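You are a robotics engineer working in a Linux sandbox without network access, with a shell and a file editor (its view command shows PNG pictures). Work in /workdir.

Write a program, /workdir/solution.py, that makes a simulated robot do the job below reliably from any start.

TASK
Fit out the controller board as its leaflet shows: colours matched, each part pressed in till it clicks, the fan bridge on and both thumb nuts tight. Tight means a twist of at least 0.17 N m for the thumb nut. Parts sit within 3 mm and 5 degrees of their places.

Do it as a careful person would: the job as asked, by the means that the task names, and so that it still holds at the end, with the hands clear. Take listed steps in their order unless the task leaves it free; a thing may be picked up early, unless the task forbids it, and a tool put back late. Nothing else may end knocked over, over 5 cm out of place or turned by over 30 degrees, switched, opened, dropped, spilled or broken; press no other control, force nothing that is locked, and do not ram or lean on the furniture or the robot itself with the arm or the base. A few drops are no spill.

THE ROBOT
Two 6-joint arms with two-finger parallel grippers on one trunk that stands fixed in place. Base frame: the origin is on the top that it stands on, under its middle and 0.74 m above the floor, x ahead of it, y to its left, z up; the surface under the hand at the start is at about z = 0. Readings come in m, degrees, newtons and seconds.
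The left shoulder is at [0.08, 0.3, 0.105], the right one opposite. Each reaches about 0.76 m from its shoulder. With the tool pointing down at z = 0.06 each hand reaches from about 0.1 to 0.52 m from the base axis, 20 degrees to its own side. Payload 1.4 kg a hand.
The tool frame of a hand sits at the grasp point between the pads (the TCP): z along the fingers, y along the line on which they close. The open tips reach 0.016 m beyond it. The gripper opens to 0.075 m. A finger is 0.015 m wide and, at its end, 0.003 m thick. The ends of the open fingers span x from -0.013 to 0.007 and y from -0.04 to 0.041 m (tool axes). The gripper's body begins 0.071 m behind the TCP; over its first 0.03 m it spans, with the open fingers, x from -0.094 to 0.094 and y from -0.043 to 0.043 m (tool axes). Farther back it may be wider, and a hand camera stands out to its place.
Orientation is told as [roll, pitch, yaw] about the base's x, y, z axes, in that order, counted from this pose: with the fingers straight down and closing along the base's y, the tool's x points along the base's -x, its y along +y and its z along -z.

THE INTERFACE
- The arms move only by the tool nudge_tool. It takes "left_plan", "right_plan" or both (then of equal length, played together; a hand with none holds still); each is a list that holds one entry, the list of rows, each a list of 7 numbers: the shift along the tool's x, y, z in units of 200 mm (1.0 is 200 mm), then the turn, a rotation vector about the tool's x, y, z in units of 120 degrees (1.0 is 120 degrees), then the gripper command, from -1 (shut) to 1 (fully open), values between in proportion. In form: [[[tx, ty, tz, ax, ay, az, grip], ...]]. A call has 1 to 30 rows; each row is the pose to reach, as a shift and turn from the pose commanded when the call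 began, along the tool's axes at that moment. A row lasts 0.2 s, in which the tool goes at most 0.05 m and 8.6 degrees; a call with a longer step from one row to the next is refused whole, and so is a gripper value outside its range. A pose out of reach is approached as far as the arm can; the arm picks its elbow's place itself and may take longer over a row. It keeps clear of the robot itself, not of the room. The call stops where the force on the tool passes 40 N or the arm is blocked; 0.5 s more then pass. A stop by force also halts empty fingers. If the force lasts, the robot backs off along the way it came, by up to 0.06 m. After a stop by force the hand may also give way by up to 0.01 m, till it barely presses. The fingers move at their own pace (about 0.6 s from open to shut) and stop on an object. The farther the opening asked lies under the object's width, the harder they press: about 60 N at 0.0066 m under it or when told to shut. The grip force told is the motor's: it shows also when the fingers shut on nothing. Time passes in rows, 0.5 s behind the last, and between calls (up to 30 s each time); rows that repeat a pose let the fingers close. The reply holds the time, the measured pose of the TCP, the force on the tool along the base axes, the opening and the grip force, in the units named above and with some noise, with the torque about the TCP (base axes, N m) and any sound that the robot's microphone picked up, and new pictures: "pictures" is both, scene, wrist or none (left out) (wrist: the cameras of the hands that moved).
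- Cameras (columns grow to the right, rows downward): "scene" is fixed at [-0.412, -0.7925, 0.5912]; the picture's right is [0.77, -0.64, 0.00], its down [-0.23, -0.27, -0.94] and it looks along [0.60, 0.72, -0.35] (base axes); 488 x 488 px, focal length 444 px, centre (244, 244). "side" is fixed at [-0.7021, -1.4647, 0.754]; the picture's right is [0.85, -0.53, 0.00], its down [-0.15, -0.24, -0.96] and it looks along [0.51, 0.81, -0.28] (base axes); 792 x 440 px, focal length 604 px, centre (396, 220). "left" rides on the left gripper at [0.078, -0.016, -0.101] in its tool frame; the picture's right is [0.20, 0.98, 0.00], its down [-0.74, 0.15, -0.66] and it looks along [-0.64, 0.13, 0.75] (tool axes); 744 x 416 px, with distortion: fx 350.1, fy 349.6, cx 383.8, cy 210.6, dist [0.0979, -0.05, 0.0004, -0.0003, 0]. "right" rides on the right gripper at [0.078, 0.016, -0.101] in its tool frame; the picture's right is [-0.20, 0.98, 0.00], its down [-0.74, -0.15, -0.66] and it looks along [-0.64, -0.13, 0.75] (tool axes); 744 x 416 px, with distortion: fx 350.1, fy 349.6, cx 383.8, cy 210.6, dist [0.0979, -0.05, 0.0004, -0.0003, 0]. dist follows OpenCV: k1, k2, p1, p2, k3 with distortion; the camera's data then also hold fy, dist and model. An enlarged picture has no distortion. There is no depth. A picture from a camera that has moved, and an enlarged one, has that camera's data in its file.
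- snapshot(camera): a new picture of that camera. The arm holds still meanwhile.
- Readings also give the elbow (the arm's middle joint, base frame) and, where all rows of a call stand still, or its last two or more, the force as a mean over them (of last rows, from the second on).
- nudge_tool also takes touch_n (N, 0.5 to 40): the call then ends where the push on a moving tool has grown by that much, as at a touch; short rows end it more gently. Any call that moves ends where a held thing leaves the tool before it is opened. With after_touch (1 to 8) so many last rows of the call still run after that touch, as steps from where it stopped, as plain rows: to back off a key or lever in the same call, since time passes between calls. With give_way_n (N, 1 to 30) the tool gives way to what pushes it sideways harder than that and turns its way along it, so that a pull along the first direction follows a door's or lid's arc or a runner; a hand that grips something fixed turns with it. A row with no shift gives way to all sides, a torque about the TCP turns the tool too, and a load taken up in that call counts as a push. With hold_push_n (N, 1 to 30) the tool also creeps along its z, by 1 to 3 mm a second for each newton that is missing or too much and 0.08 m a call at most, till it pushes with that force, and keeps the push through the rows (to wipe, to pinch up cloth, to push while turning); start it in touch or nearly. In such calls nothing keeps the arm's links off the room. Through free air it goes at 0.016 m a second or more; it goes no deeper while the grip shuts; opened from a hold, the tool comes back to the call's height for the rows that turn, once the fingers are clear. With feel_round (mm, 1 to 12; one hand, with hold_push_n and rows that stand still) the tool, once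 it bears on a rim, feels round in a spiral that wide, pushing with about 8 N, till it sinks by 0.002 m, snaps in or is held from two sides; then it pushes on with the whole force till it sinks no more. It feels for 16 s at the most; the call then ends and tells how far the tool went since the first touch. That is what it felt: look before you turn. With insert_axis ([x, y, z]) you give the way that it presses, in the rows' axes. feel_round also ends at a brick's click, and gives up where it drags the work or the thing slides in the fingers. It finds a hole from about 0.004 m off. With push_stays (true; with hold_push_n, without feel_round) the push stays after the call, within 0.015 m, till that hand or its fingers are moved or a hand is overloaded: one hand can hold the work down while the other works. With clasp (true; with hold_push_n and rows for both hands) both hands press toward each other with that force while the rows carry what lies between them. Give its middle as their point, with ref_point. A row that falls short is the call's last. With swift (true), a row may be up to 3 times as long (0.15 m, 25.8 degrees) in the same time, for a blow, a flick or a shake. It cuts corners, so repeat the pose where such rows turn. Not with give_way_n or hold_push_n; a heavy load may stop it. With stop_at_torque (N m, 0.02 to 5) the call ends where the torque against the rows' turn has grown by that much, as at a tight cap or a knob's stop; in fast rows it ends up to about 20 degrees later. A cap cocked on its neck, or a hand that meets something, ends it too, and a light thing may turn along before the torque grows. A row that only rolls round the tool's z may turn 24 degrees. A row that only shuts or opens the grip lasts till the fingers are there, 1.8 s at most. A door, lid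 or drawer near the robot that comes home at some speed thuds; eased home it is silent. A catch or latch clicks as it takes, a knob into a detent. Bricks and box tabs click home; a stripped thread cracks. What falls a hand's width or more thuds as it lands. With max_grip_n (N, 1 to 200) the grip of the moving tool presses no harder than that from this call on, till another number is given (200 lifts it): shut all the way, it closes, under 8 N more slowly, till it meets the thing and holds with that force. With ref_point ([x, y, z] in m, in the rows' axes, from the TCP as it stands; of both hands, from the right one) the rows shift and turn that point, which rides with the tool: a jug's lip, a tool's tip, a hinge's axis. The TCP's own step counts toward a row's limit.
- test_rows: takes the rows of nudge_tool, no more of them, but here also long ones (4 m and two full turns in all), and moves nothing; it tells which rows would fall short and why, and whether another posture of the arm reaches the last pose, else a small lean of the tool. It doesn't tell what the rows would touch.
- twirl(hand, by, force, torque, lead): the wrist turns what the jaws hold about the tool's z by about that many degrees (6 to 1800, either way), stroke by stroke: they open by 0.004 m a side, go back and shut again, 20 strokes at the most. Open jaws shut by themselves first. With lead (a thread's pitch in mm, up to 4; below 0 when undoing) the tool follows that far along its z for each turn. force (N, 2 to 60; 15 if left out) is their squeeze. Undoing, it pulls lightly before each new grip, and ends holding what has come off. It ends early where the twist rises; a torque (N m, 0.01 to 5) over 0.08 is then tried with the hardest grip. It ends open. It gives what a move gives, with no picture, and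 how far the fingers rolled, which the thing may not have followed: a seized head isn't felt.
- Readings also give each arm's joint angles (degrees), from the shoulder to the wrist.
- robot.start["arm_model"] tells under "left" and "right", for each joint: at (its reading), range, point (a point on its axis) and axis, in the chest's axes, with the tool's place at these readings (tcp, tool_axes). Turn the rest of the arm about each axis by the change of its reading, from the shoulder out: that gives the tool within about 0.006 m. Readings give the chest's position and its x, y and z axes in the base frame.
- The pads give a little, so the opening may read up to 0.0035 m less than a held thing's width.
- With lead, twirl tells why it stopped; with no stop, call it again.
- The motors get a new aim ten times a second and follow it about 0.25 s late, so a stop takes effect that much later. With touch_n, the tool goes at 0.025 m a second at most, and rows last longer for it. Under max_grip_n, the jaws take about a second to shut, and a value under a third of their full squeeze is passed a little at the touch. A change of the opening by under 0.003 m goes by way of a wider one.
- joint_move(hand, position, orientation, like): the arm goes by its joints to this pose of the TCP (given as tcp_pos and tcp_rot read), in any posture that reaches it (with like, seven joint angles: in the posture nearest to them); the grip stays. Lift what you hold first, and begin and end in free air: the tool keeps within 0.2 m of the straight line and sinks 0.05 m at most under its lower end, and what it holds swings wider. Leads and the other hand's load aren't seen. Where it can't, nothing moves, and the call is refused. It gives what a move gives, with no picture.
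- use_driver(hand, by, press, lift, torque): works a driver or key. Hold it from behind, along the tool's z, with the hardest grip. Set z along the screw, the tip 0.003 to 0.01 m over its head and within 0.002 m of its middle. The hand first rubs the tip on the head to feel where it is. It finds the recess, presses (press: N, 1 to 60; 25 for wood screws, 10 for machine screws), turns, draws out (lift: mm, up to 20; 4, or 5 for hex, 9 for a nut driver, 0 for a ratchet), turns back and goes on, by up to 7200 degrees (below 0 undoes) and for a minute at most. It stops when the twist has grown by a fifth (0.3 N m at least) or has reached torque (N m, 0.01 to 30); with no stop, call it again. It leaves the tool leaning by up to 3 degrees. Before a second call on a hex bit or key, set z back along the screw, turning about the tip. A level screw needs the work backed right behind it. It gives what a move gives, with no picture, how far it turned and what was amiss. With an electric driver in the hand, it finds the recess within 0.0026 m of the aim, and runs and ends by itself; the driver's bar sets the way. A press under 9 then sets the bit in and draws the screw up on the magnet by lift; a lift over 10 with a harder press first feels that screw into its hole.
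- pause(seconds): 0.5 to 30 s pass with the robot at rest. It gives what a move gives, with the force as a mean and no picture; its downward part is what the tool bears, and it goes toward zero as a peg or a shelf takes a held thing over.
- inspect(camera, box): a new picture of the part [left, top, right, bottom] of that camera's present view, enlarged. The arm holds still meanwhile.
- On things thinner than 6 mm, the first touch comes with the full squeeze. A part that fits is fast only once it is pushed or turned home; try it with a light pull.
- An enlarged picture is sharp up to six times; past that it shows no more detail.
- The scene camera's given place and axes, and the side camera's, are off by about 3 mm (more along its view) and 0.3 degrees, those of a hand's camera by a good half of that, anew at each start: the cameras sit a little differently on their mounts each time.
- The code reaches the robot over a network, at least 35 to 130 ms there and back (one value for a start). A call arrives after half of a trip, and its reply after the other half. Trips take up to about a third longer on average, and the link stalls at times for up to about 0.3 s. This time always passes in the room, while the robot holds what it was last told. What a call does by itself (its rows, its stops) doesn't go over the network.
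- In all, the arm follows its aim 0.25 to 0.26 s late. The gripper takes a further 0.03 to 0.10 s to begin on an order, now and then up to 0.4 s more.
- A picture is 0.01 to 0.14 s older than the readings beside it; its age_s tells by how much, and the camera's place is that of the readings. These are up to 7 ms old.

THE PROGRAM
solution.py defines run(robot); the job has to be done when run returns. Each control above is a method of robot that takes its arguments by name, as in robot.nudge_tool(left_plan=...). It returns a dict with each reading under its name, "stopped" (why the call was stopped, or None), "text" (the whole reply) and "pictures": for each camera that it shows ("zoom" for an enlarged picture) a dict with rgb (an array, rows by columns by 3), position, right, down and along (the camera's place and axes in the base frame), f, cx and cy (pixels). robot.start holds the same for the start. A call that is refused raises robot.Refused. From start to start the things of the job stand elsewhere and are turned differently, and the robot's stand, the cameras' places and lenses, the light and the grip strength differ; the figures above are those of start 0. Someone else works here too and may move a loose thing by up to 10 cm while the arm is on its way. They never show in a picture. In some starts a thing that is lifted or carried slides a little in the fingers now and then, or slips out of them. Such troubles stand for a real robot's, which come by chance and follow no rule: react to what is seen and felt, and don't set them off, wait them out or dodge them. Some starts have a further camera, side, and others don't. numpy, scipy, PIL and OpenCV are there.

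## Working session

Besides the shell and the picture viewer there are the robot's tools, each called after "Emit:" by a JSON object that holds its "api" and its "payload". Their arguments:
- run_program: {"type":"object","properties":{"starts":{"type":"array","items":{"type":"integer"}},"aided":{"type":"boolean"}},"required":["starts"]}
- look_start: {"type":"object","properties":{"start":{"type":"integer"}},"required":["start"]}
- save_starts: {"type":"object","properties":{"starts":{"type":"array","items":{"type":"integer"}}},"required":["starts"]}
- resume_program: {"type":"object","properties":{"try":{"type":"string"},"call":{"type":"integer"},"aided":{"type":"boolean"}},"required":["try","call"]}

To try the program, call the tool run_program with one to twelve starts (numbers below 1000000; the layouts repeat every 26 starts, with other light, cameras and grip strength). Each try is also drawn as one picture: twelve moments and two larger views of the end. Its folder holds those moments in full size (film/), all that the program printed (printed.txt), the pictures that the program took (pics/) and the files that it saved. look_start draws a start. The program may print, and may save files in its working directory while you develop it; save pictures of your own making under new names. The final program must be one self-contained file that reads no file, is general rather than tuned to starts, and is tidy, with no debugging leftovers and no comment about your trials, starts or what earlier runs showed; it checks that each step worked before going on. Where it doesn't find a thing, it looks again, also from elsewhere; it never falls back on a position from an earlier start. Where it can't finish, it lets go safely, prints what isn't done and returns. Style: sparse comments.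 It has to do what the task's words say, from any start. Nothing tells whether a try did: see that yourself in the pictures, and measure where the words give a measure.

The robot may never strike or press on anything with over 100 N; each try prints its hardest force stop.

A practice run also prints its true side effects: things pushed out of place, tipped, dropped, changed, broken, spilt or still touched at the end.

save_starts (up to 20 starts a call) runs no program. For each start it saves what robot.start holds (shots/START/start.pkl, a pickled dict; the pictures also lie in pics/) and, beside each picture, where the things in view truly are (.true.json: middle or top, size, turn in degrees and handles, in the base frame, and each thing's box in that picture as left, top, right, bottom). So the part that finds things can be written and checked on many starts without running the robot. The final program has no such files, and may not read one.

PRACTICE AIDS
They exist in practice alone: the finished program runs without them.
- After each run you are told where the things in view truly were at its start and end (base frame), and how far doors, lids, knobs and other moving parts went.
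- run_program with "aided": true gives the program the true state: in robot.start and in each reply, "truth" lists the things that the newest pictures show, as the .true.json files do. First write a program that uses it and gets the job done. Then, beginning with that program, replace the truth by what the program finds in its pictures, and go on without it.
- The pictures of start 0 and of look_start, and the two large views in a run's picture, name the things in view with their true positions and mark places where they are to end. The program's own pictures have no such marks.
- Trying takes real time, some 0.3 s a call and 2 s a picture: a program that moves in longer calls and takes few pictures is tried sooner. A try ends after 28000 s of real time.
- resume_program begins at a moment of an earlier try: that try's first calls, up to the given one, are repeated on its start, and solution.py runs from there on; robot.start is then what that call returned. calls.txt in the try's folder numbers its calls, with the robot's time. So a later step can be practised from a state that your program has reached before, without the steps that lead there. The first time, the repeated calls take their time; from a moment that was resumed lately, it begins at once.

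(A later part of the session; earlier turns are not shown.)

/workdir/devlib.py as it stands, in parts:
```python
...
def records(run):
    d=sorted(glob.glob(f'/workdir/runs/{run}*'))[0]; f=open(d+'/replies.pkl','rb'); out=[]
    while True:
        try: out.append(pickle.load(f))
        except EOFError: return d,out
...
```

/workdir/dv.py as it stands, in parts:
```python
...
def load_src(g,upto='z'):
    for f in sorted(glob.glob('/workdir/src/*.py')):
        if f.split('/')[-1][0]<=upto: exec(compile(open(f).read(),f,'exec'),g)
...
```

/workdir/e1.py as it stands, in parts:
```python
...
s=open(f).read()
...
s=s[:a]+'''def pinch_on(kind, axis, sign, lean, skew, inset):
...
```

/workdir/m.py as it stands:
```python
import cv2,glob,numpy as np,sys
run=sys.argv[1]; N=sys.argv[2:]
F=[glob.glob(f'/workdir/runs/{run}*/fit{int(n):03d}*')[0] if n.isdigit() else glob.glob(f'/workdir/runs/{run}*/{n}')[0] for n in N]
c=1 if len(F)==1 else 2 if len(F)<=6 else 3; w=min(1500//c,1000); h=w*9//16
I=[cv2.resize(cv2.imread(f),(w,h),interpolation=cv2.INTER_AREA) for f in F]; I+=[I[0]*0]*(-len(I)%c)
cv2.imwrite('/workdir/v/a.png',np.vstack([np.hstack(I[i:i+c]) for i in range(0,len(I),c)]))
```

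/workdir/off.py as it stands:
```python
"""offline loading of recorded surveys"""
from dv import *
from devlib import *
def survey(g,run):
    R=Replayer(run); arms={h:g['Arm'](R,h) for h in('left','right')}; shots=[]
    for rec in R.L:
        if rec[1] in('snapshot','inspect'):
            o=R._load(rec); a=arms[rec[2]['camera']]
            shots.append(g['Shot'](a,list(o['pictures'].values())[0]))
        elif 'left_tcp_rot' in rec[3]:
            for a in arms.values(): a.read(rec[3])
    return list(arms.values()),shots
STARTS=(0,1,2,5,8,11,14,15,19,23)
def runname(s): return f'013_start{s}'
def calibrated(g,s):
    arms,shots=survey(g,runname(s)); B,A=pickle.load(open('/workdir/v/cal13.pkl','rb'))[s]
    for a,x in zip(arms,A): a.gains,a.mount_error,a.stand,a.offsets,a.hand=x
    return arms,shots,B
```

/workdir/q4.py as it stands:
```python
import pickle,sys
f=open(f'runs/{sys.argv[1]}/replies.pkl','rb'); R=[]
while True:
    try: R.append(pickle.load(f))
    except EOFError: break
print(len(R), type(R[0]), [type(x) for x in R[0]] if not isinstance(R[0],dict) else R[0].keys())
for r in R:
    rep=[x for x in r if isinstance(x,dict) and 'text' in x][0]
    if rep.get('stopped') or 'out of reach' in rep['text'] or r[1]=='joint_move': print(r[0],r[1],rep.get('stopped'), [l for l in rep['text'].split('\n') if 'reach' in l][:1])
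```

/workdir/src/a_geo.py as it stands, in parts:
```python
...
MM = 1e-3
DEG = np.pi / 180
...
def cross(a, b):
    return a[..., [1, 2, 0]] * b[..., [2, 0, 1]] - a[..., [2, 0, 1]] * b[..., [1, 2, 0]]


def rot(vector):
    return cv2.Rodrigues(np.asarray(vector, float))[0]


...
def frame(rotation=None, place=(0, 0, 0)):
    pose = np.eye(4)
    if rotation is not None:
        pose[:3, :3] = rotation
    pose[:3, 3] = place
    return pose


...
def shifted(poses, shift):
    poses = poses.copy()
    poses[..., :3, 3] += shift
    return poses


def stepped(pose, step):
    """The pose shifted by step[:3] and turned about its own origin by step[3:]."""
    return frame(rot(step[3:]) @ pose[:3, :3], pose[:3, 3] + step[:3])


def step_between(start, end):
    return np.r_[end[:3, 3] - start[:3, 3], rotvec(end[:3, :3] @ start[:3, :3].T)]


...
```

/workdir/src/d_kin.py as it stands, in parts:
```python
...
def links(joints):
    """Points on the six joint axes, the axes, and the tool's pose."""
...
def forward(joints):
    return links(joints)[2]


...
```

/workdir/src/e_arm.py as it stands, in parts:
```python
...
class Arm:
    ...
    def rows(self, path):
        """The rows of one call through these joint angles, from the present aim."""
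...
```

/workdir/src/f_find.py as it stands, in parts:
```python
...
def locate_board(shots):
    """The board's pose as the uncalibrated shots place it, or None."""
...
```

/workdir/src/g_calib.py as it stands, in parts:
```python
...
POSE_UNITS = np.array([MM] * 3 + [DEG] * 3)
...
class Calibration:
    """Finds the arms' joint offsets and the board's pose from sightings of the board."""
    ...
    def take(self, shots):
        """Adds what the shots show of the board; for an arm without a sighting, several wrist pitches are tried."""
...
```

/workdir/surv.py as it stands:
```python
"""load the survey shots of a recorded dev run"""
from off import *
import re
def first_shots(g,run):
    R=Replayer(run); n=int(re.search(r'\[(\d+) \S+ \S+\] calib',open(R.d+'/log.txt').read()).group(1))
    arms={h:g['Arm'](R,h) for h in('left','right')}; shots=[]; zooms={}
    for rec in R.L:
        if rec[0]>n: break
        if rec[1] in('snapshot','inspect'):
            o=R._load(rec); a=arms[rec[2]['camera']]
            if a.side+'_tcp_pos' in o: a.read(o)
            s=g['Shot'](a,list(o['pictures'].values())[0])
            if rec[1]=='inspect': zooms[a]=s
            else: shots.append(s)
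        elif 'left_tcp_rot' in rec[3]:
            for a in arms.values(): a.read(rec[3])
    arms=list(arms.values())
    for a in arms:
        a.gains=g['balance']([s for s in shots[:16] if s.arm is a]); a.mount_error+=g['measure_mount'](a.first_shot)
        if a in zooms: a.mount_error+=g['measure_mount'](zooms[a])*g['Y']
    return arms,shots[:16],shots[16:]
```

View /workdir/v/a.png

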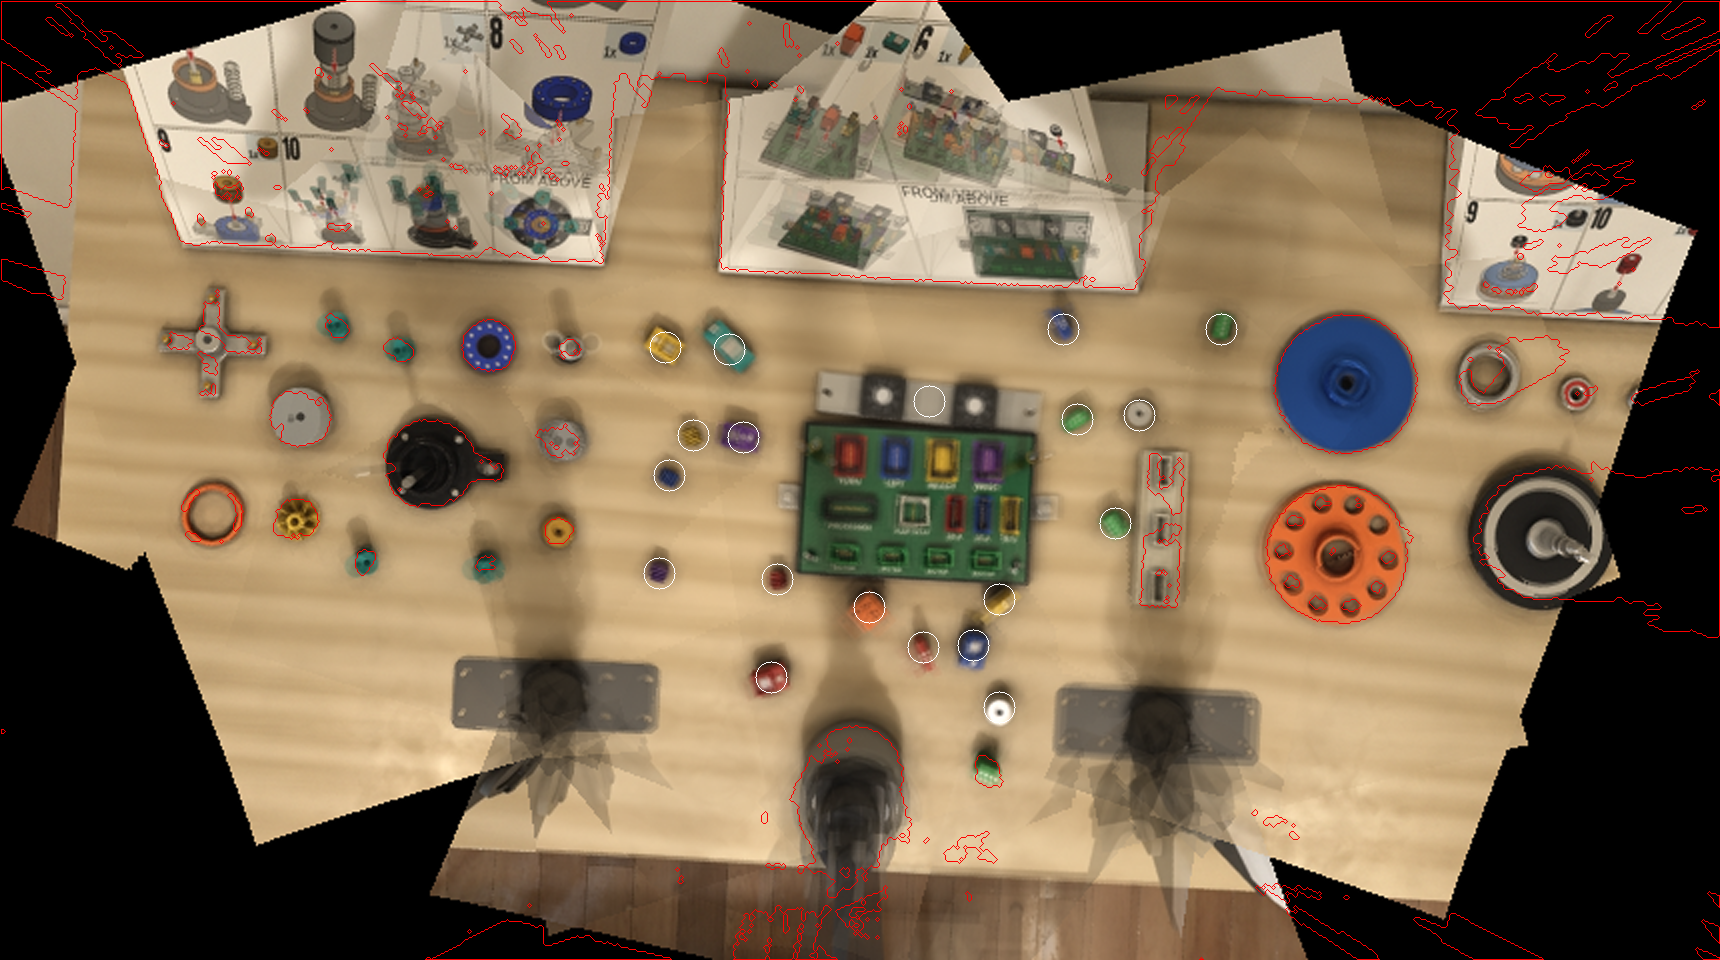

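```bash
cd /workdir; cat > c6.py <<'E'
from surv import *
import sys,os
load_src(globals(),'k')
def dev(*a): pass
def sightings(run):
    f=f'v/sight_{run}.pkl'
    if not os.path.exists(f):
        arms,shots,closer=first_shots(globals(),run)
        C=Calibration(arms,locate_board(shots)); C.take(shots); C.take(closer); C.take(shots+closer)
        pickle.dump((C.board,[(int(sh.arm.sign<0),sh.joints,shifted(sh.mount,sh.arm.mount_error),r,w) for sh,(r,w) in C.sightings.items()]),open(f,'wb'))
    return pickle.load(open(f,'rb'))
def solve(B,S,extra):
    names=dict(board=[100*MM,100*MM,20*DEG],stand=[5*MM,DEG,DEG],off=list(np.array([3,1,1,3,1.5,3]*2)*DEG),hand=[MM]*6,**extra)
    idx={};d=[]
    for k,v in names.items(): idx[k]=slice(len(d),len(d)+len(v)); d+=list(v)
    d=np.array(d)
    def err(x):
        p={k:(x*d)[s] for k,s in idx.items()}; b=stepped(B,np.r_[p['board'][:2],0,0,0,p['board'][2]]); E=[]
        for a,q,m,r,w in S:
            st=frame(rot(np.r_[p['stand'][1:],0]),Z*p['stand'][0])@frame(place=(0.06,0.3*(1-2*a),0))
            if 'base' in p: st=shifted(st,p['base']*(1-2*a)/2)
            if 'tilt' in p: st=st@frame(rot(np.r_[p['tilt'][2*a:2*a+2],0]))
            qq=q+p['off'][6*a:6*a+6]
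            if 'gain' in p: qq=qq+p['gain'][6*a:6*a+6]*(q-np.array([0,0,90,60,90,0])*DEG)
            if 'sag' in p:
                P,A,T=links(q); tau=(cross(T[:3,3]-P,-Z)*A).sum(1); qq=qq+np.r_[0,p['sag'],0,0]*tau
            mm=m@frame(rot(p['cam'][3*a:3*a+3])) if 'cam' in p else m
            E.append(step_between(b,st@forward(qq)@frame(place=p['hand'][3*a:3*a+3])@mm@r))
        return np.array(E),p
    def f(x):
        e=np.array([s[4]@e for s,e in zip(S,err(x)[0])]); return np.r_[(e/(1+(e**2).sum(1,keepdims=True)/40)**.25).ravel(),x]
    r=least_squares(f,np.zeros(len(d)),max_nfev=15); E,p=err(r.x); return r.cost,E,p
if __name__=='__main__':
  for run in sys.argv[1:]:
    B,S=sightings(run); print(run)
    for name,extra in dict(none={},base=dict(base=[20*MM]*3),tilt=dict(tilt=[DEG]*4),cam=dict(cam=[.3*DEG]*6),gain=dict(gain=[.01]*12),sag=dict(sag=[.1]*3)).items():
        c,E,p=solve(B,S,extra); print('  ',name,round(c,1),np.sqrt(((E/POSE_UNITS)**2).mean(0)),{k:(p[k]/np.array(v)).round(1).tolist() for k,v in extra.items()},(p['off']/DEG)[[0,3,6,9]].round(1))
E
(python c6.py 035_start51 035_start54 029_start38 > v/o1.txt &  python c6.py 031_start47 028_start78 035_start48 > v/o2.txt; wait); cat v/o1.txt v/o2.txt
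```

```text
035_start51
   none 58.1 [1.56 1.23 1.31 0.34 0.3  0.18] {} [-3.4 -0.1 -2.7  6.2]
   base 55.1 [1.53 1.27 1.32 0.34 0.3  0.18] {'base': [-0.6, -0.0, 0.4]} [-2.3 -0.8 -1.6  7.1]
   tilt 47.0 [1.33 1.26 1.19 0.32 0.22 0.17] {'tilt': [-0.4, -0.7, -0.5, 0.1]} [-3.3 -0.6 -2.6  6.9]
   cam 54.4 [1.53 1.14 1.25 0.31 0.28 0.17] {'cam': [0.2, -0.2, 0.6, -0.1, 0.6, 0.5]} [-3.4 -0.2 -2.7  6.4]
   gain 42.1 [1.18 0.85 0.94 0.26 0.24 0.1 ] {'gain': [0.1, 0.1, 0.0, -0.3, 0.3, 0.0, 0.0, 1.2, -0.4, -0.8, -1.3, -0.1]} [-3.6 -0.3 -2.8  6.9]
   sag 56.9 [1.54 1.2  1.23 0.32 0.31 0.18] {'sag': [0.2, -0.1, 0.2]} [-3.4 -0.2 -2.6  6.2]
035_start54
   none 27.4 [0.75 0.82 1.27 0.24 0.12 0.16] {} [-0.1  1.4 -0.3  3.4]
   base 26.2 [0.72 0.81 1.21 0.24 0.13 0.15] {'base': [-0.0, 0.1, 0.0]} [-0.1  1.3 -0.1  3.3]
   tilt 26.9 [0.74 0.82 1.26 0.24 0.11 0.16] {'tilt': [0.2, -0.1, 0.1, -0.3]} [-0.1  1.6 -0.3  3.4]
   cam 25.5 [0.76 0.75 1.22 0.2  0.13 0.14] {'cam': [0.0, -0.1, 0.3, -0.3, 0.1, 0.7]} [-0.1  1.4 -0.3  3.5]
   gain 21.4 [0.71 0.83 0.89 0.2  0.14 0.13] {'gain': [-0.0, 0.3, -0.1, -0.4, -0.5, -0.0, 0.0, 0.8, 0.3, -0.2, -0.5, -0.1]} [-0.2  1.6 -0.2  3.6]
   sag 25.5 [0.72 0.79 1.1  0.23 0.15 0.16] {'sag': [0.2, 0.0, 0.0]} [-0.1  1.3 -0.2  3.4]
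029_start38
   none 28.6 [0.79 0.77 1.12 0.23 0.15 0.14] {} [ 1.7  2.5  0.4 -2. ]
   base 24.0 [0.69 0.66 0.98 0.21 0.18 0.12] {'base': [0.3, 0.2, -0.0]} [ 1.1  2.4  0.2 -2.3]
   tilt 27.8 [0.77 0.76 1.11 0.23 0.15 0.14] {'tilt': [0.2, -0.2, 0.2, -0.4]} [ 1.7  2.8  0.4 -2.2]
   cam 27.5 [0.78 0.73 1.09 0.22 0.14 0.13] {'cam': [-0.1, -0.3, -0.0, -0.3, 0.1, 0.0]} [ 1.7  2.5  0.4 -2. ]
   gain 20.2 [0.74 0.6  0.71 0.14 0.19 0.1 ] {'gain': [-0.3, 0.6, -0.3, -0.5, -0.7, 0.0, 0.0, 1.1, 0.2, -0.1, -0.3, -0.1]} [ 1.5  2.6  0.6 -1.9]
   sag 24.0 [0.77 0.68 0.84 0.21 0.16 0.13] {'sag': [0.3, -0.0, -0.1]} [ 1.7  2.4  0.6 -2. ]
031_start47
   none 33.5 [0.85 1.18 0.76 0.23 0.24 0.23] {} [-1.5 -0.1 -1.6  3.3]
   base 21.8 [0.58 1.07 0.69 0.23 0.17 0.19] {'base': [-0.3, -0.3, -0.1]} [-0.5  0.5 -1.1  3.3]
   tilt 21.9 [0.92 1.12 0.59 0.2  0.18 0.2 ] {'tilt': [0.5, -0.0, -0.6, -0.4]} [-1.6  0.5 -1.8  3.3]
   cam 29.1 [0.81 1.06 0.62 0.22 0.25 0.2 ] {'cam': [0.3, 0.1, -0.3, 0.1, -0.5, -1.0]} [-1.6 -0.1 -1.6  3.3]
   gain 23.6 [0.74 0.91 0.5  0.19 0.21 0.23] {'gain': [-0.2, 0.1, -0.3, -0.8, -0.8, 0.0, -0.6, -0.4, 0.1, -0.1, 0.1, -0.2]} [-1.3  0.3 -1.2  3.2]
   sag 31.2 [0.87 1.11 0.69 0.22 0.23 0.22] {'sag': [0.1, 0.1, 0.3]} [-1.5 -0.2 -1.6  3.2]
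028_start78
   none 28.3 [0.64 0.73 0.88 0.19 0.17 0.18] {} [-2.  -2.2 -2.2  2.2]
   base 17.3 [0.65 0.54 0.55 0.15 0.15 0.17] {'base': [-0.5, 0.3, 0.2]} [-1.4 -2.7 -1.   2.2]
   tilt 26.9 [0.66 0.74 0.83 0.2  0.15 0.17] {'tilt': [-0.3, -0.2, 0.1, -0.2]} [-2.  -2.2 -2.2  2.1]
   cam 24.7 [0.63 0.69 0.78 0.16 0.11 0.18] {'cam': [-0.3, -0.1, -0.1, -0.7, -0.1, 0.1]} [-2.  -2.2 -2.2  2.2]
   gain 20.0 [0.59 0.64 0.42 0.16 0.21 0.16] {'gain': [0.0, 0.7, -0.4, -0.6, -0.4, -0.0, 0.1, 0.4, -0.2, -0.0, -0.3, -0.2]} [-2.  -2.1 -2.   2.3]
   sag 23.1 [0.64 0.67 0.52 0.17 0.18 0.18] {'sag': [0.3, -0.4, 0.4]} [-2.  -2.3 -2.1  2.1]
035_start48
   none 18.2 [0.67 0.51 0.75 0.24 0.16 0.12] {} [-0.7  1.  -0.9  3.8]
   base 16.9 [0.58 0.5  0.7  0.24 0.16 0.12] {'base': [-0.2, 0.0, -0.3]} [-0.3  1.3 -0.6  3.2]
   tilt 16.1 [0.63 0.48 0.7  0.23 0.15 0.12] {'tilt': [0.4, -0.1, 0.0, -0.4]} [-0.7  1.3 -1.   3.5]
   cam 16.5 [0.64 0.38 0.57 0.19 0.17 0.12] {'cam': [0.2, 0.2, -0.2, 0.3, -0.5, -0.5]} [-0.7  1.  -1.   3.8]
   gain 12.0 [0.48 0.52 0.35 0.15 0.12 0.13] {'gain': [-0.2, 0.7, -0.1, -0.2, -0.2, -0.0, 0.2, 0.2, 0.1, -0.3, -0.5, -0.4]} [-0.8  1.  -1.1  3.9]
   sag 15.6 [0.71 0.41 0.55 0.19 0.14 0.12] {'sag': [0.2, -0.2, 0.4]} [-0.6  0.9 -1.   3.6]
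```

```bash
cd /workdir; grep -n -B4 -A3 "slipped\|Halted(" runs/02[6-9]*/log.txt runs/03[15]*/log.txt | grep -v "refused\|would\|every row" | cut -c6-190 | grep -v "start47\|start48" | head -90
```

```text
026_start66/log.txt-30-[126 273s 330] CHECKPOINT 3 call 126
026_start66/log.txt-32-[128 276s 332] plan purple driver module left (0, 0, -1, 20, -26) final False cost 6.1
026_start66/log.txt-33-[130 282s 336] examine 10 purple driver module 0.91 0.75 [-2.3 -1.3  1.2  0.   0.   0.1]
026_start66/log.txt:34:[131 284s 336] TROUBLE purple driver module Halted('out of reach')
026_start66/log.txt-36-[135 291s 342] plan purple driver module left (0, 1, -1, 20, 26) final False cost 6.4
026_start66/log.txt-37-[138 302s 348] examine 11 purple driver module 0.95 0.79 [ 0.7  1.3 -0.2 -0.1  0.  -0.3]

026_start66/log.txt-110-[205 366s 387] plan purple driver module left (0, 1, -1, 20, -26) final False cost 28.8
026_start66/log.txt:111:[209 376s 391] TROUBLE purple driver module Halted('out of reach')



035_start42/log.txt-25-[124 278s 369] CHECKPOINT 3 call 124
035_start42/log.txt-26-[124 278s 369] plan purple driver module left (0, 1, -1, 0, 0, 0) final True cost 0.3
035_start42/log.txt-27-[126 284s 372] examine 7 purple driver module 1.0 0.94 [-1.6 -0.1  0.  -0.  -0.   1. ]
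035_start42/log.txt-28-[128 289s 374] picked [0.8 0.2 0.5] gap 0.0318 w 0.033
035_start42/log.txt:29:[130 296s 378] TROUBLE purple driver module Failed('it slipped out')
035_start42/log.txt-30-[183 385s 467] stock [('terminal block', 0.57, 1.0)] 16
035_start42/log.txt-31-[227 475s 540] stock [('terminal block', 0.71, 1.0)] 16
035_start42/log.txt:32:[227 475s 540] NOT FITTED it slipped out
035_start42/log.txt-33-[227 475s 540] CHECKPOINT 4 call 227
035_start42/log.txt-34-[227 475s 541] plan red heat sink left (0, 1, 1, 10, 0, 0) final True cost 0.1
035_start42/log.txt-35-[231 513s 553] examine 8 red heat sink 0.97 0.91 [-1.6  1.8  0.2 -0.   0.   2.4]
```

```bash
cd /workdir; grep -l "slipped" runs/*/log.txt runs/*/printed.txt; grep -h -B3 -A2 "slipped" runs/02[0-9]*/log.txt runs/031*/log.txt | cut -c1-170 | head -70; cat q10.py; python q10.py 035_start42 126 134
```

```text
runs/035_start42/log.txt
runs/035_start42/printed.txt
import sys,re,numpy as np
from devlib import records
d,R=records(sys.argv[1]); a,b=map(int,sys.argv[2:4]); L=[l for l in open(d+'/log.txt') if re.match(r'\[\d+ ',l)]
for n,name,kw,o in R:
    if a<=n<=b:
        s='left' if 'left_plan' in kw else 'right'; h=[l[7:] for l in o.get('text','').split('\n') if l.startswith('heard')]
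        if name=='nudge_tool': rows=np.array(kw[s+'_plan'][0]); print(n,s[0],len(rows),'g%.2f'%rows[-1,6],o[s+'_finger_gap'],o[s+'_tcp_pos'],o[s+'_ft_force'],kw.get('max_grip_n',''),*h,(o['stopped'] or '')[:70])
        else: print(n,name,*h)
        for l in L:
            if int(l[1:].split()[0])==n: print('      ',l.split('] ',1)[1].strip()[:130])
126 inspect
       examine 7 purple driver module 1.0 0.94 [-1.6 -0.1  0.  -0.  -0.   1. ]
127 l 12 g0.15 0.0428 [0.2808, 0.4888, 0.0281] [-0.2, 0.0, -0.6]  
128 l 3 g-1.00 0.0318 [0.2805, 0.4887, 0.0281] [-0.5, 0.2, -0.3]  
       picked [0.8 0.2 0.5] gap 0.0318 w 0.033
129 l 3 g-1.00 0.0318 [0.2783, 0.4861, 0.0478] [-2.2, -1.5, -3.1]  
130 l 25 g-1.00 0.0179 [0.3694, 0.2278, 0.053] [-2.3, -0.4, 0.7]  
       TROUBLE purple driver module Failed('it slipped out')
131 l 1 g-1.00 0.0179 [0.3698, 0.228, 0.0531] [0.2, 1.2, 0.1]  
132 l 3 g-0.31 0.0258 [0.3698, 0.2281, 0.0531] [-0.5, 0.8, -0.1]  
133 l 3 g-0.31 0.0258 [0.3692, 0.2289, 0.0728] [0.6, 0.3, -1.8] 200 
134 l 16 g-0.89 0.0035 [0.3201, 0.2123, 0.1762] [0.2, 1.2, -1.2]  
```

```bash
cd /workdir; cat > q12.py <<'E'
import sys,glob,numpy as np
from devlib import records
for f in sorted(glob.glob('runs/0[23]*/replies.pkl')):
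    run=f.split('/')[1]
    if run<'021': continue
    d,R=records(run); t0={}; prev={}
    for n,name,kw,o in R:
        if name!='nudge_tool': continue
        s='left' if 'left_plan' in kw else 'right'; rows=np.array(kw[s+'_plan'][0]); g=o[s+'_finger_gap']
        if rows[-1,6]<-.99:
            if s not in t0: t0[s]=(o['t'],g,o[s+'_tcp_pos'])
            elif g<prev[s]-0.0015 or o['stopped'] and 'left' in o['stopped'] and 'torque' not in o['stopped']:
                print(run,n,s,'dt',round(o['t']-t0[s][0],1),'gap',t0[s][1],'->',g,'from',t0[s][2],'at',o[s+'_tcp_pos'],(o['stopped'] or '')[:60],[l[7:] for l in o['text'].split('\n') if l.startswith('heard')])
        else: t0.pop(s,None)
        prev[s]=g
E
python q12.py | cut -c1-210 | head -70
```

```text
022_start26 726 right dt 3.7 gap 0.024 -> 0.0 from [0.3688, 0.0097, 0.0761] at [0.3612, -0.0089, 0.0807] stopped in row 14 (right hand): the held thing left the tool []
022_start26 828 right dt 4.0 gap 0.0236 -> 0.0 from [0.3712, -0.1985, 0.0772] at [0.3554, -0.2139, 0.0798] stopped in row 16 (right hand): the held thing left the tool []
022_start27 216 left dt 17.4 gap 0.013 -> 0.013 from [0.412, 0.1653, 0.0244] at [0.3576, -0.1783, 0.0622] stopped in row 2 (left hand): the arm was blocked; the comma []
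022_start27 595 right dt 4.5 gap 0.0244 -> 0.0001 from [0.3685, 0.0082, 0.0822] at [0.372, 0.0269, 0.079] stopped in row 17 (right hand): the held thing left the tool []
022_start27 690 right dt 4.6 gap 0.0241 -> 0.0 from [0.3689, -0.2023, 0.08] at [0.3819, -0.1869, 0.0785] stopped in row 19 (right hand): the held thing left the tool []
022_start40 714 left dt 3.8 gap 0.0236 -> 0.0 from [0.3687, 0.1922, 0.0784] at [0.3483, 0.188, 0.0802] stopped in row 16 (left hand): the held thing left the tool; []
022_start45 510 left dt 4.5 gap 0.0237 -> 0.0 from [0.3695, -0.0039, 0.0791] at [0.3764, -0.0184, 0.0795] stopped in row 17 (left hand): the held thing left the tool; []
022_start45 618 right dt 4.4 gap 0.0235 -> 0.0 from [0.3698, -0.2054, 0.0754] at [0.3846, -0.1931, 0.0773] stopped in row 19 (right hand): the held thing left the tool []
026_start52 625 right dt 8.9 gap 0.0239 -> 0.0 from [0.3674, 0.0113, 0.0759] at [0.3748, -0.0074, 0.0748] stopped in row 15 (right hand): the held thing left the tool []
026_start66 568 left dt 4.9 gap 0.0233 -> 0.0002 from [0.3684, 0.4062, 0.0782] at [0.3853, 0.4061, 0.0776] stopped in row 21 (left hand): the held thing left the tool; []
026_start66 694 left dt 7.2 gap 0.0234 -> 0.0 from [0.3689, 0.194, 0.078] at [0.378, 0.1778, 0.0762] stopped in row 3 (left hand): the held thing left the tool;  []
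031_start47 1840 left dt 3.8 gap 0.0393 -> 0.0003 from [0.4452, 0.2477, 0.0196] at [0.3654, 0.2476, 0.1048] stopped in row 9 (left hand): the held thing left the tool;  []
031_start53 189 left dt 16.4 gap 0.0128 -> 0.0128 from [0.4094, 0.1673, 0.0223] at [0.3658, -0.181, 0.0641] stopped in row 2 (left hand): the arm was blocked; the comma ['pop, snap']
035_start42 130 left dt 7.0 gap 0.0318 -> 0.0179 from [0.2805, 0.4887, 0.0281] at [0.3694, 0.2278, 0.053]  []
```

```bash
cd /workdir; ls runs/030_start47 | head -20; head -5 runs/030_start47/calls.txt | cut -c1-300; grep -c "left the tool" runs/0[23]*/calls.txt | grep -v ":0"; grep -n "left the tool" runs/02[7-9]*/calls.txt runs/03*/calls.txt | cut -c1-250; grep -n "slip\|left the tool" runs/02[7-9]*/log.txt runs/03*/log.txt | cut -c1-200
```

```text
calls.txt
film
film.png
pics
printed.txt
solution.py
1 0.8 s joint_move
2 2.4 s nudge_tool
3 3.3 s joint_move
4 4.9 s nudge_tool
5 7.9 s nudge_tool
runs/031_start47/log.txt:917:[1840 4035s 3635] TROUBLE fan bridge Halted('stopped in row 9 (left hand): the held thing left the tool; the commanded pose is now the measured one')
runs/035_start42/log.txt:29:[130 296s 378] TROUBLE purple driver module Failed('it slipped out')
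runs/035_start42/log.txt:32:[227 475s 540] NOT FITTED it slipped out
```

```bash
cd /workdir; grep -h "TROUBLE" runs/02[6-9]*/log.txt runs/03[15]*/log.txt | sed -E 's/^\[[^]]*\] TROUBLE //; s/[0-9]+/N/g; s/(red|blue|yellow|purple) //' | cut -c1-110 | sort | uniq -c | sort -rn; for d in runs/02[6-9]* runs/03[15]*; do n=$(grep -c TROUBLE $d/log.txt); echo -n "$(basename $d):$n "; done; sed -n 912,935p runs/031_start47/log.txt | cut -c1-170
```

```text
     13 fuse Failed('it is not where it was')
     12 heat sink Failed('it does not go in')
     10 heat sink Failed('there is no way to grasp it')
      9 terminal block Failed('it does not go in')
      9 fuse Failed('the fingers met something')
      8 processor module Failed('it does not go in')
      8 fuse Failed('there is no way to grasp it')
      7 relay Failed('it does not go in')
      7 driver module Failed('there is no way to grasp it')
      6 heat sink Failed('it is not where it was')
      6 driver module Failed('it is not where it was')
      4 thumb nut Failed('it is not where it was')
      4 heat sink Failed('the fingers met something')
      4 fuse Failed('its place stays unclear')
      3 relay Failed('the fingers met something')
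      3 driver module Failed('the fingers met something')
      2 terminal block Failed('the fingers met something')
      2 terminal block Failed('it is not where it was')
      2 driver module Halted('out of reach')
      2 driver module Failed('the grasp missed')
      1 terminal block Halted('stopped in row N (right hand): the force on the tool passed its limit at N N (the readi
      1 processor module Failed('the fingers met something')
      1 fuse Failed('it does not go in')
      1 fan bridge Halted('stopped in row N (left hand): the held thing left the tool; the commanded pose is now the m
      1 fan bridge Failed('the fingers met something')
      1 driver module Failed('it slipped out')
026_start52:8 026_start58:0 026_start61:0 026_start66:21 027_start33:1 027_start34:0 027_start41:0 027_start52:9 027_start66:0 027_start71:0 028_start29:1 028_start30:0 028_start31:0 028_start59:1 028_start60:0 028_start78:3 029_start36:1 029_start37:2 029_start38:0 029_start39:1 029_start42:0 029_start67:0 031_start47:45 031_start48:10 031_start50:1 031_start51:5 031_start53:1 031_start54:0 035_start42:4 035_start48:10 035_start51:1 035_start53:1 035_start54:0 035_start67:1 [1830 4014s 3620]   press 19 [ 0.9  0.5 -1.6] [1.6, -0.6, 15.1] ['heard: snap']
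[1833 4018s 3623] CHECKPOINT 17 call 1833
[1833 4018s 3624] plan fan bridge left (0, 1, 1, 0, 0, 0) final True cost 0.1
[1836 4027s 3629] examine 300 fan bridge 0.95 0.94 [ 0.   0.4  0.  -0.  -0.   0. ]
[1838 4032s 3632] picked [ 0.2  0.  -0.8] gap 0.0393 w 0.0397
[1840 4035s 3635] TROUBLE fan bridge Halted('stopped in row 9 (left hand): the held thing left the tool; the commanded pose is now the measured one')
[1846 4042s 3642] found again [421.3 204.    7.3] 0.7334 1.0
[1848 4048s 3645] examine 301 fan bridge 0.87 0.91 [-0.5 -1.6 -0.1  0.1 -0.  -0.4]
[1848 4048s 3646] plan fan bridge left (0, 0, 1, 0, 0, 0) final True cost 0.1
[1850 4053s 3649] examine 302 fan bridge 0.81 0.9 [-0.8  0.8  0.   0.1  0.   0.1]
[1852 4058s 3651] picked [-0.5 -0.3  0.1] gap 0.0392 w 0.0397
[1855 4063s 3656] sight 303 0.82 550 0.87 1197 inhand [-0.7 -0.3  0.1 -0.4  1.2 -0.1] host [-1.1  0.6  0.4  0.1 -0.  -0. ]
[1856 4069s 3659] entered [ 1.4 -0.6  0.3 -0.3 -0.3 -0.1] [2.4, -0.8, 1.9] False
[1858 4070s 3661] sight 304 0.82 531 0.85 1075 inhand [ 0.   0.   0.3 -0.1 -0.1 -0.1] host [-0.3  0.2 -0.1  0.1 -0.   0. ]
[1858 4070s 3661]   home [ 0.5 -0.3  0.3 -0.1 -0.4 -0.1]
[1861 4074s 3664] CHECKPOINT 18 call 1861
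[1861 4074s 3664] plan thumb nut left (0, 0, 1, 0, 0, 0) final True cost 0.5
[1863 4082s 3668] examine 305 thumb nut 0.83 0.97 [-0.5  0.7 -0.2 -0.  -0.  -7.4]
[1865 4086s 3670] picked [-0.2 -1.1  0.3] gap 0.0237 w 0.0245
[1869 4096s 3678]   rival 0.41 0.43
[1869 4096s 3678] sight 306 0.41 44 0.93 114 inhand [-0.8  0.2 -0.8  0.   0.2  0. ] host [ 1.  -0.2  0.3  0.1  0.1  0.2]
[1870 4102s 3682] entered [-0.5  0.6  1.7  0.2 -0.1 -0.1] [1.1, 0.9, 2.6] False
[1873 4109s 3687]   pull 37 0.6998
[1880 4127s 3696]   twist 24 0.12 0.08 [-3.4 -0.2  0.4]
```

```bash
cd /workdir; cat runs/030_start47/printed.txt; grep -n joint_move runs/030_start47/calls.txt | cut -d: -f2 | tr '\n' ';'; echo; ls runs/030_start47/pics | grep png | tr '\n' ' ' | cut -c1-1500; ls runs/030_start47/film; python q4.py 031_start47 | cut -c1-250
```

```text
Not done: blue heat sink (it is not where it was).
Not done: processor module (it does not go in).
1 0.8 s joint_move;3 3.3 s joint_move;390 897.1 s joint_move;1359 2960.7 s joint_move;2475 5262.2 s joint_move;2574 5558.7 s joint_move;2666 5842.5 s joint_move;
000_left.png 000_right.png 000_scene.png 000_side.png 008_left.png 010_left.png 012_left.png 015_left.png 020_left.png 022_left.png 024_left.png 027_left.png 033_right.png 035_right.png 037_right.png 040_right.png 045_right.png 047_right.png 049_right.png 052_right.png 057_zoom.png 059_zoom.png 063_left.png 067_left.png 071_left.png 073_left.png 077_left.png 084_right.png 086_right.png 090_right.png 092_right.png 095_right.png 1002_zoom.png 1008_zoom.png 100_zoom.png 1015_zoom.png 1020_zoom.png 1025_zoom.png 1031_zoom.png 1038_zoom.png 1040_zoom.png 1048_zoom.png 1054_zoom.png 1059_zoom.png 1064_zoom.png 1071_zoom.png 1077_zoom.png 1084_zoom.png 108_zoom.png 1092_zoom.png 1098_zoom.png 1104_zoom.png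 1109_zoom.png 1114_zoom.png 1120_zoom.png 1128_zoom.png 1135_zoom.png 1141_zoom.png 1147_zoom.png 1153_zoom.png 1158_zoom.png 1164_zoom.png 1171_zoom.png 1179_zoom.png 1186_zoom.png 118_zoom.png 1192_zoom.png 1198_zoom.png 1204_zoom.png 1210_zoom.png 1217_zoom.png 1219_zoom.png 1227_zoom.png 1233_zoom.png 1239_zoom.png 1244_zoom.png 124_zoom.png 1250_zoom.png 1256_zoom.png 1263_zoom.png 1265_zoom.png 1273_zoom.png 1279_zoom.png 1284_zoom.png 1289_zoom.png 1294_zoom.png 1300_zoom.png 1307_zoom.png 1309_zoom.png 1318_zoom.png 1324_zoom.png 1329_zoom.png 1334_zoom.png 133_zoom.png 1340_zoom.png 1346_zoom.png 1353_zoom.png 1355_zoom.png 1363_zoom.png 1368_zoom.png 1374_zoom.png 1379_zoom.png 1384_zoom.png 1391_zoom.png 1400_zoom.png 1408_zoom.png 1410_right.png 1412_zoom.png 1414_zoom
00_0s.png
01_92s.png
02_235s.png
03_609s.png
04_1065s.png
05_1463s.png
06_1998s.png
07_2727s.png
08_3535s.png
09_4346s.png
10_5076s.png
11_5869s.png
2046 <class 'tuple'> [<class 'int'>, <class 'str'>, <class 'dict'>, <class 'dict'>]
1 joint_move None []
3 joint_move None []
348 nudge_tool stopped in row 11 (right hand): the force on the tool passed its limit at 43 N (the readings are from after the stop); the commanded pose is now the measured one []
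349 joint_move None []
1429 nudge_tool stopped in row 2 (right hand): the arm was blocked; the commanded pose is now the measured one []
1430 joint_move None []
1454 nudge_tool stopped in row 2 (right hand): the arm was blocked; the commanded pose is now the measured one []
1455 joint_move None []
1646 nudge_tool stopped in row 4 (left hand): the held thing left the tool; the commanded pose is now the measured one []
1647 joint_move None []
1840 nudge_tool stopped in row 9 (left hand): the held thing left the tool; the commanded pose is now the measured one []
1841 joint_move None []
1938 nudge_tool stopped in row 9 (left hand): the torque grew by the amount asked; the commanded pose is now the measured one []
1939 joint_move None []
2031 nudge_tool stopped in row 15 (left hand): the torque grew by the amount asked; the commanded pose is now the measured one []
2032 joint_move None []
```

```bash
cd /workdir; grep -n "blue heat sink" -A3 runs/031_start47/log.txt | grep -v "every row\|would\|^--" | cut -c1-150 | head -60
```

```text
42:[149 328s 386] plan blue heat sink left (0, 0, 1, -40, 0, 0) final True cost 4.5
43:[152 337s 391] examine 12 blue heat sink 1.01 0.98 [ 2.7 -3.7  1.2 -0.   0.   9.5]
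44:[152 337s 392] plan blue heat sink left (0, 0, 1, -45, 0, -1) final False cost 6.8
45:[154 345s 398] examine 13 blue heat sink 0.79 0.71 [-1.4  2.   0.4  0.   0.   2.7]
46:[156 352s 402] TROUBLE blue heat sink Failed('the fingers met something')
47:[157 354s 404] plan blue heat sink left (0, 0, 1, -45, 0, 3) final False cost 6.4
48:[159 360s 410] examine 14 blue heat sink 0.82 0.85 [ 0.7 -0.6  0.5  0.1 -0.  -3.1]
49:[160 366s 414] TROUBLE blue heat sink Failed('the fingers met something')
50:[161 367s 417] plan blue heat sink left (0, 0, -1, -45, 0, 3) final False cost 6.4
51:[163 374s 423] examine 15 blue heat sink 0.82 0.87 [ 1.4  0.1 -0.7  0.1 -0.   0.5]
52:[164 378s 425] TROUBLE blue heat sink Failed('the fingers met something')
53:[165 379s 428] plan blue heat sink left (0, 0, -1, -45, 0, -1) final False cost 6.8
54:[167 386s 432] examine 16 blue heat sink 0.85 0.87 [ 0.3 -0.9  0.1 -0.   0.  -0.1]
55:[168 389s 434] TROUBLE blue heat sink Failed('the fingers met something')
56:[169 391s 437] plan blue heat sink left (0, 0, 1, -45, -10, -1) final False cost 7.4
57:[171 398s 441] examine 17 blue heat sink 0.87 0.9 [-2.4  1.9  1.   0.9  0.3  0.3]
58-[175 407s 446] picked [ 0.5 -1.2 -0.1] gap 0.0129 w 0.014
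59-[179 416s 456] sight 18 0.67 191 0.0 0 inhand [-2.4 -0.3 -1.1 -0.1 -0.  -0.3] host [0. 0. 0. 0. 0. 0.]
60:[183 423s 461] plan blue heat sink left (0, 1, 1, 0, 0, 0) final True cost 0.1
61:[186 430s 465] examine 19 blue heat sink 0.88 0.92 [-3.3 -0.5  0.   0.   0.  -0.1]
62-[188 434s 468] picked [ 0.5  0.6 -0.4] gap 0.0132 w 0.014
63-[192 444s 477]   rival 0.51 0.53
64-[192 444s 477] sight 20 0.51 101 0.94 734 inhand [-0.3 -0.9  0.5 -0.2  0.1 -0.3] host [ 0.   0.3 -0.2 -0.  -0.  -0. ]
```

```bash
cd /workdir; python - <<'E'
from devlib import records
import numpy as np
d,R=records('031_start47')
for n,name,kw,o in R:
    if 152<=n<=176 or 343<=n<=350:
        s='left' if 'left_plan' in kw or kw.get('camera')=='left' or kw.get('hand')=='left' else 'right'
        print(n,name,s,len(kw.get(s+'_plan',[[]])[0]),o.get(s+'_tcp_pos'),o.get(s+'_tcp_rot'),o.get(s+'_ft_force'),np.round(o.get(s+'_joint angles',[])).tolist(),(o.get('stopped') or '')[:50])
E
sed -n '/^\[33[0-9]/,/^\[352/p' runs/031_start47/log.txt | cut -c1-150 | head -24; python m.py 031_start47 12 13 14 15
```

```text
152 inspect left 0 None None None [] 
153 nudge_tool left 27 [0.6121, 0.4461, 0.0474] [-2.5, -44.9, -17.2] [0.0, 1.3, -1.9] [-21.0, 46.0, 0.0, 65.0, 32.0, 62.0, -30.0] 
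154 inspect left 0 None None None [] 
155 nudge_tool left 12 [0.6118, 0.4492, 0.0291] [-2.8, -45.8, -14.6] [-1.8, 1.4, 1.7] [-21.0, 46.0, 0.0, 70.0, 25.0, 63.0, -27.0] 
156 nudge_tool left 8 [0.6114, 0.4501, 0.0291] [-2.1, -45.7, -14.6] [-2.0, 1.6, 2.3] [-21.0, 46.0, 0.0, 71.0, 25.0, 64.0, -27.0] 
157 nudge_tool left 4 [0.6099, 0.4496, 0.0539] [-3.1, -44.8, -13.9] [-5.2, -3.3, -2.8] [-21.0, 45.0, 0.0, 66.0, 32.0, 64.0, -27.0] 
158 nudge_tool left 23 [0.615, 0.4466, 0.0495] [-2.4, -45.0, -14.7] [-4.8, -2.0, -0.8] [-20.0, 46.0, 0.0, 66.0, 31.0, 64.0, -27.0] 
159 inspect left 0 None None None [] 
160 nudge_tool left 12 [0.619, 0.4507, 0.0359] [-1.0, -46.6, -18.6] [-5.3, -0.9, 1.1] [-21.0, 47.0, 0.0, 67.0, 28.0, 62.0, -30.0] 
161 nudge_tool left 4 [0.6167, 0.4502, 0.061] [-2.1, -45.7, -17.7] [-0.1, -0.6, -2.9] [-21.0, 47.0, 0.0, 61.0, 34.0, 62.0, -30.0] 
162 nudge_tool left 23 [0.6167, 0.446, 0.0473] [-2.3, -45.0, -17.8] [-7.6, -3.2, -1.8] [-21.0, 47.0, 0.0, 63.0, 33.0, 62.0, -30.0] 
163 inspect left 0 None None None [] 
164 nudge_tool left 12 [0.6205, 0.4502, 0.0373] [-1.5, -46.9, -18.1] [-4.1, 0.4, 1.1] [-21.0, 47.0, 0.0, 66.0, 28.0, 61.0, -30.0] 
165 nudge_tool left 4 [0.62, 0.4502, 0.0639] [-2.5, -46.2, -17.4] [-0.2, -0.2, -1.5] [-21.0, 47.0, 0.0, 60.0, 35.0, 61.0, -30.0] 
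166 nudge_tool left 21 [0.6141, 0.4488, 0.0487] [-2.1, -45.0, -17.5] [-1.1, -0.8, -1.8] [-21.0, 47.0, 0.0, 64.0, 32.0, 62.0, -30.0] 
167 inspect left 0 None None None [] 
168 nudge_tool left 12 [0.6147, 0.4485, 0.0325] [-1.8, -46.2, -17.8] [-1.3, -0.2, 1.0] [-21.0, 47.0, 0.0, 68.0, 27.0, 62.0, -30.0] 
169 nudge_tool left 4 [0.6135, 0.4485, 0.0575] [-2.8, -45.4, -17.1] [0.1, -0.4, -2.5] [-21.0, 46.0, 0.0, 63.0, 34.0, 62.0, -30.0] 
170 nudge_tool left 23 [0.6142, 0.4471, 0.0469] [-16.2, -43.5, -7.8] [-1.0, -1.0, -0.6] [-23.0, 54.0, 0.0, 51.0, 44.0, 55.0, -27.0] 
171 inspect left 0 None None None [] 
172 nudge_tool left 12 [0.6116, 0.4501, 0.0217] [-14.9, -43.3, -8.3] [-3.8, -2.0, -2.1] [-23.0, 54.0, 0.0, 57.0, 38.0, 56.0, -27.0] 
173 nudge_tool left 8 [0.6121, 0.4503, 0.0255] [-14.7, -43.2, -8.5] [-5.1, -2.4, -1.1] [-23.0, 54.0, 0.0, 56.0, 39.0, 56.0, -27.0] 
174 nudge_tool left 8 [0.612, 0.4481, 0.0234] [-15.0, -43.1, -8.4] [0.1, 0.2, 0.4] [-23.0, 54.0, 0.0, 56.0, 39.0, 56.0, -27.0] 
175 nudge_tool left 3 [0.613, 0.448, 0.0242] [-14.9, -43.3, -8.5] [1.7, 1.3, 0.5] [-23.0, 54.0, 0.0, 56.0, 38.0, 56.0, -27.0] 
176 nudge_tool left 3 [0.6114, 0.448, 0.0405] [-15.4, -42.7, -8.1] [0.4, -0.3, -2.2] [-23.0, 54.0, 0.0, 52.0, 43.0, 56.0, -27.0] 
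343 nudge_tool right 2 [0.2568, 0.1439, 0.0586] [0.5, -15.6, 87.8] [-1.6, -3.6, 20.6] [66.0, 47.0, 0.0, 52.0, 66.0, 84.0, -21.0] 
344 nudge_tool right 2 [0.2549, 0.1397, 0.0501] [1.1, -13.9, 87.5] [-1.0, -2.8, 26.2] [66.0, 48.0, 0.0, 53.0, 67.0, 84.0, -21.0] 
345 nudge_tool right 4 [0.257, 0.1375, 0.0612] [0.7, -14.0, 87.4] [-2.9, -7.2, -2.3] [66.0, 48.0, 0.0, 51.0, 68.0, 84.0, -21.0] 
346 nudge_tool right 15 [0.2583, 0.1441, 0.0671] [-0.2, -14.8, 87.8] [-1.7, -3.5, -2.2] [66.0, 49.0, 0.0, 48.0, 70.0, 85.0, -21.0] 
347 inspect right 0 None None None [] 
348 nudge_tool right 24 [0.276, 0.1844, 0.0597] [-5.6, -16.6, 88.1] [0.6, 1.2, -1.1] [67.0, 67.0, 0.0, 15.0, 80.0, 90.0, -20.0] stopped in row 11 (right hand): the force on the t
349 joint_move right 0 [0.2772, 0.1871, 0.0645] [-6.0, -17.7, 88.3] [0.6, 0.1, 0.1] [67.0, 65.0, 0.0, 18.0, 78.0, 89.0, -20.0] 
350 nudge_tool right 17 [0.1876, 0.1453, 0.0672] [-5.0, -2.8, 161.6] [1.0, 7.4, 1.2] [79.0, 41.0, 0.0, 62.0, 72.0, 88.0, -83.0] 
[332 721s 723] examine 38 terminal block 0.97 0.7 [-3.1  0.4  0.3  0.2  1.6 -0.2]
[336 731s 728] picked [ 0.2 -0.2  0.7] gap 0.0129 w 0.0139
[339 738s 735] sight 39 0.74 208 0.89 718 inhand [-0.6  0.7  0.3  0.4  0.5 -0.2] host [-0.6 -1.2 -1.9  0.   0.2  0.1]
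[340 743s 739] entered [ 0.1  1.   8.5  0.7 -0.2 -0.2] [2.9, 5.4, 5.0] False
[341 744s 740]   press 9 [-1.4  1.2  6.9] [1.3, 2.8, 9.8] []
[342 745s 741]   press 19 [-1.4  0.8  4.6] [-0.7, 0.6, 18.0] []
[343 746s 742]   press 25 [-1.9  0.6  3.3] [-1.6, -3.6, 20.6] []
[344 747s 743]   press 32 [-4.3 -4.7 -4.7] [-1.0, -2.8, 26.2] []
[347 752s 750]   rival 0.26 0.55
[347 752s 750] sight 40 0.55 151 0.9 733 inhand [-1.3  0.6 -3.8  0.2 -8.6  0.4] host [-1.7 -0.4 -1.5  0.   0.2  0.2]
[348 756s 753] TROUBLE terminal block Halted('stopped in row 11 (right hand): the force on the tool passed its limit at 43 N (the readings are from af
[352 765s 761]   rival 0.29 0.54
```

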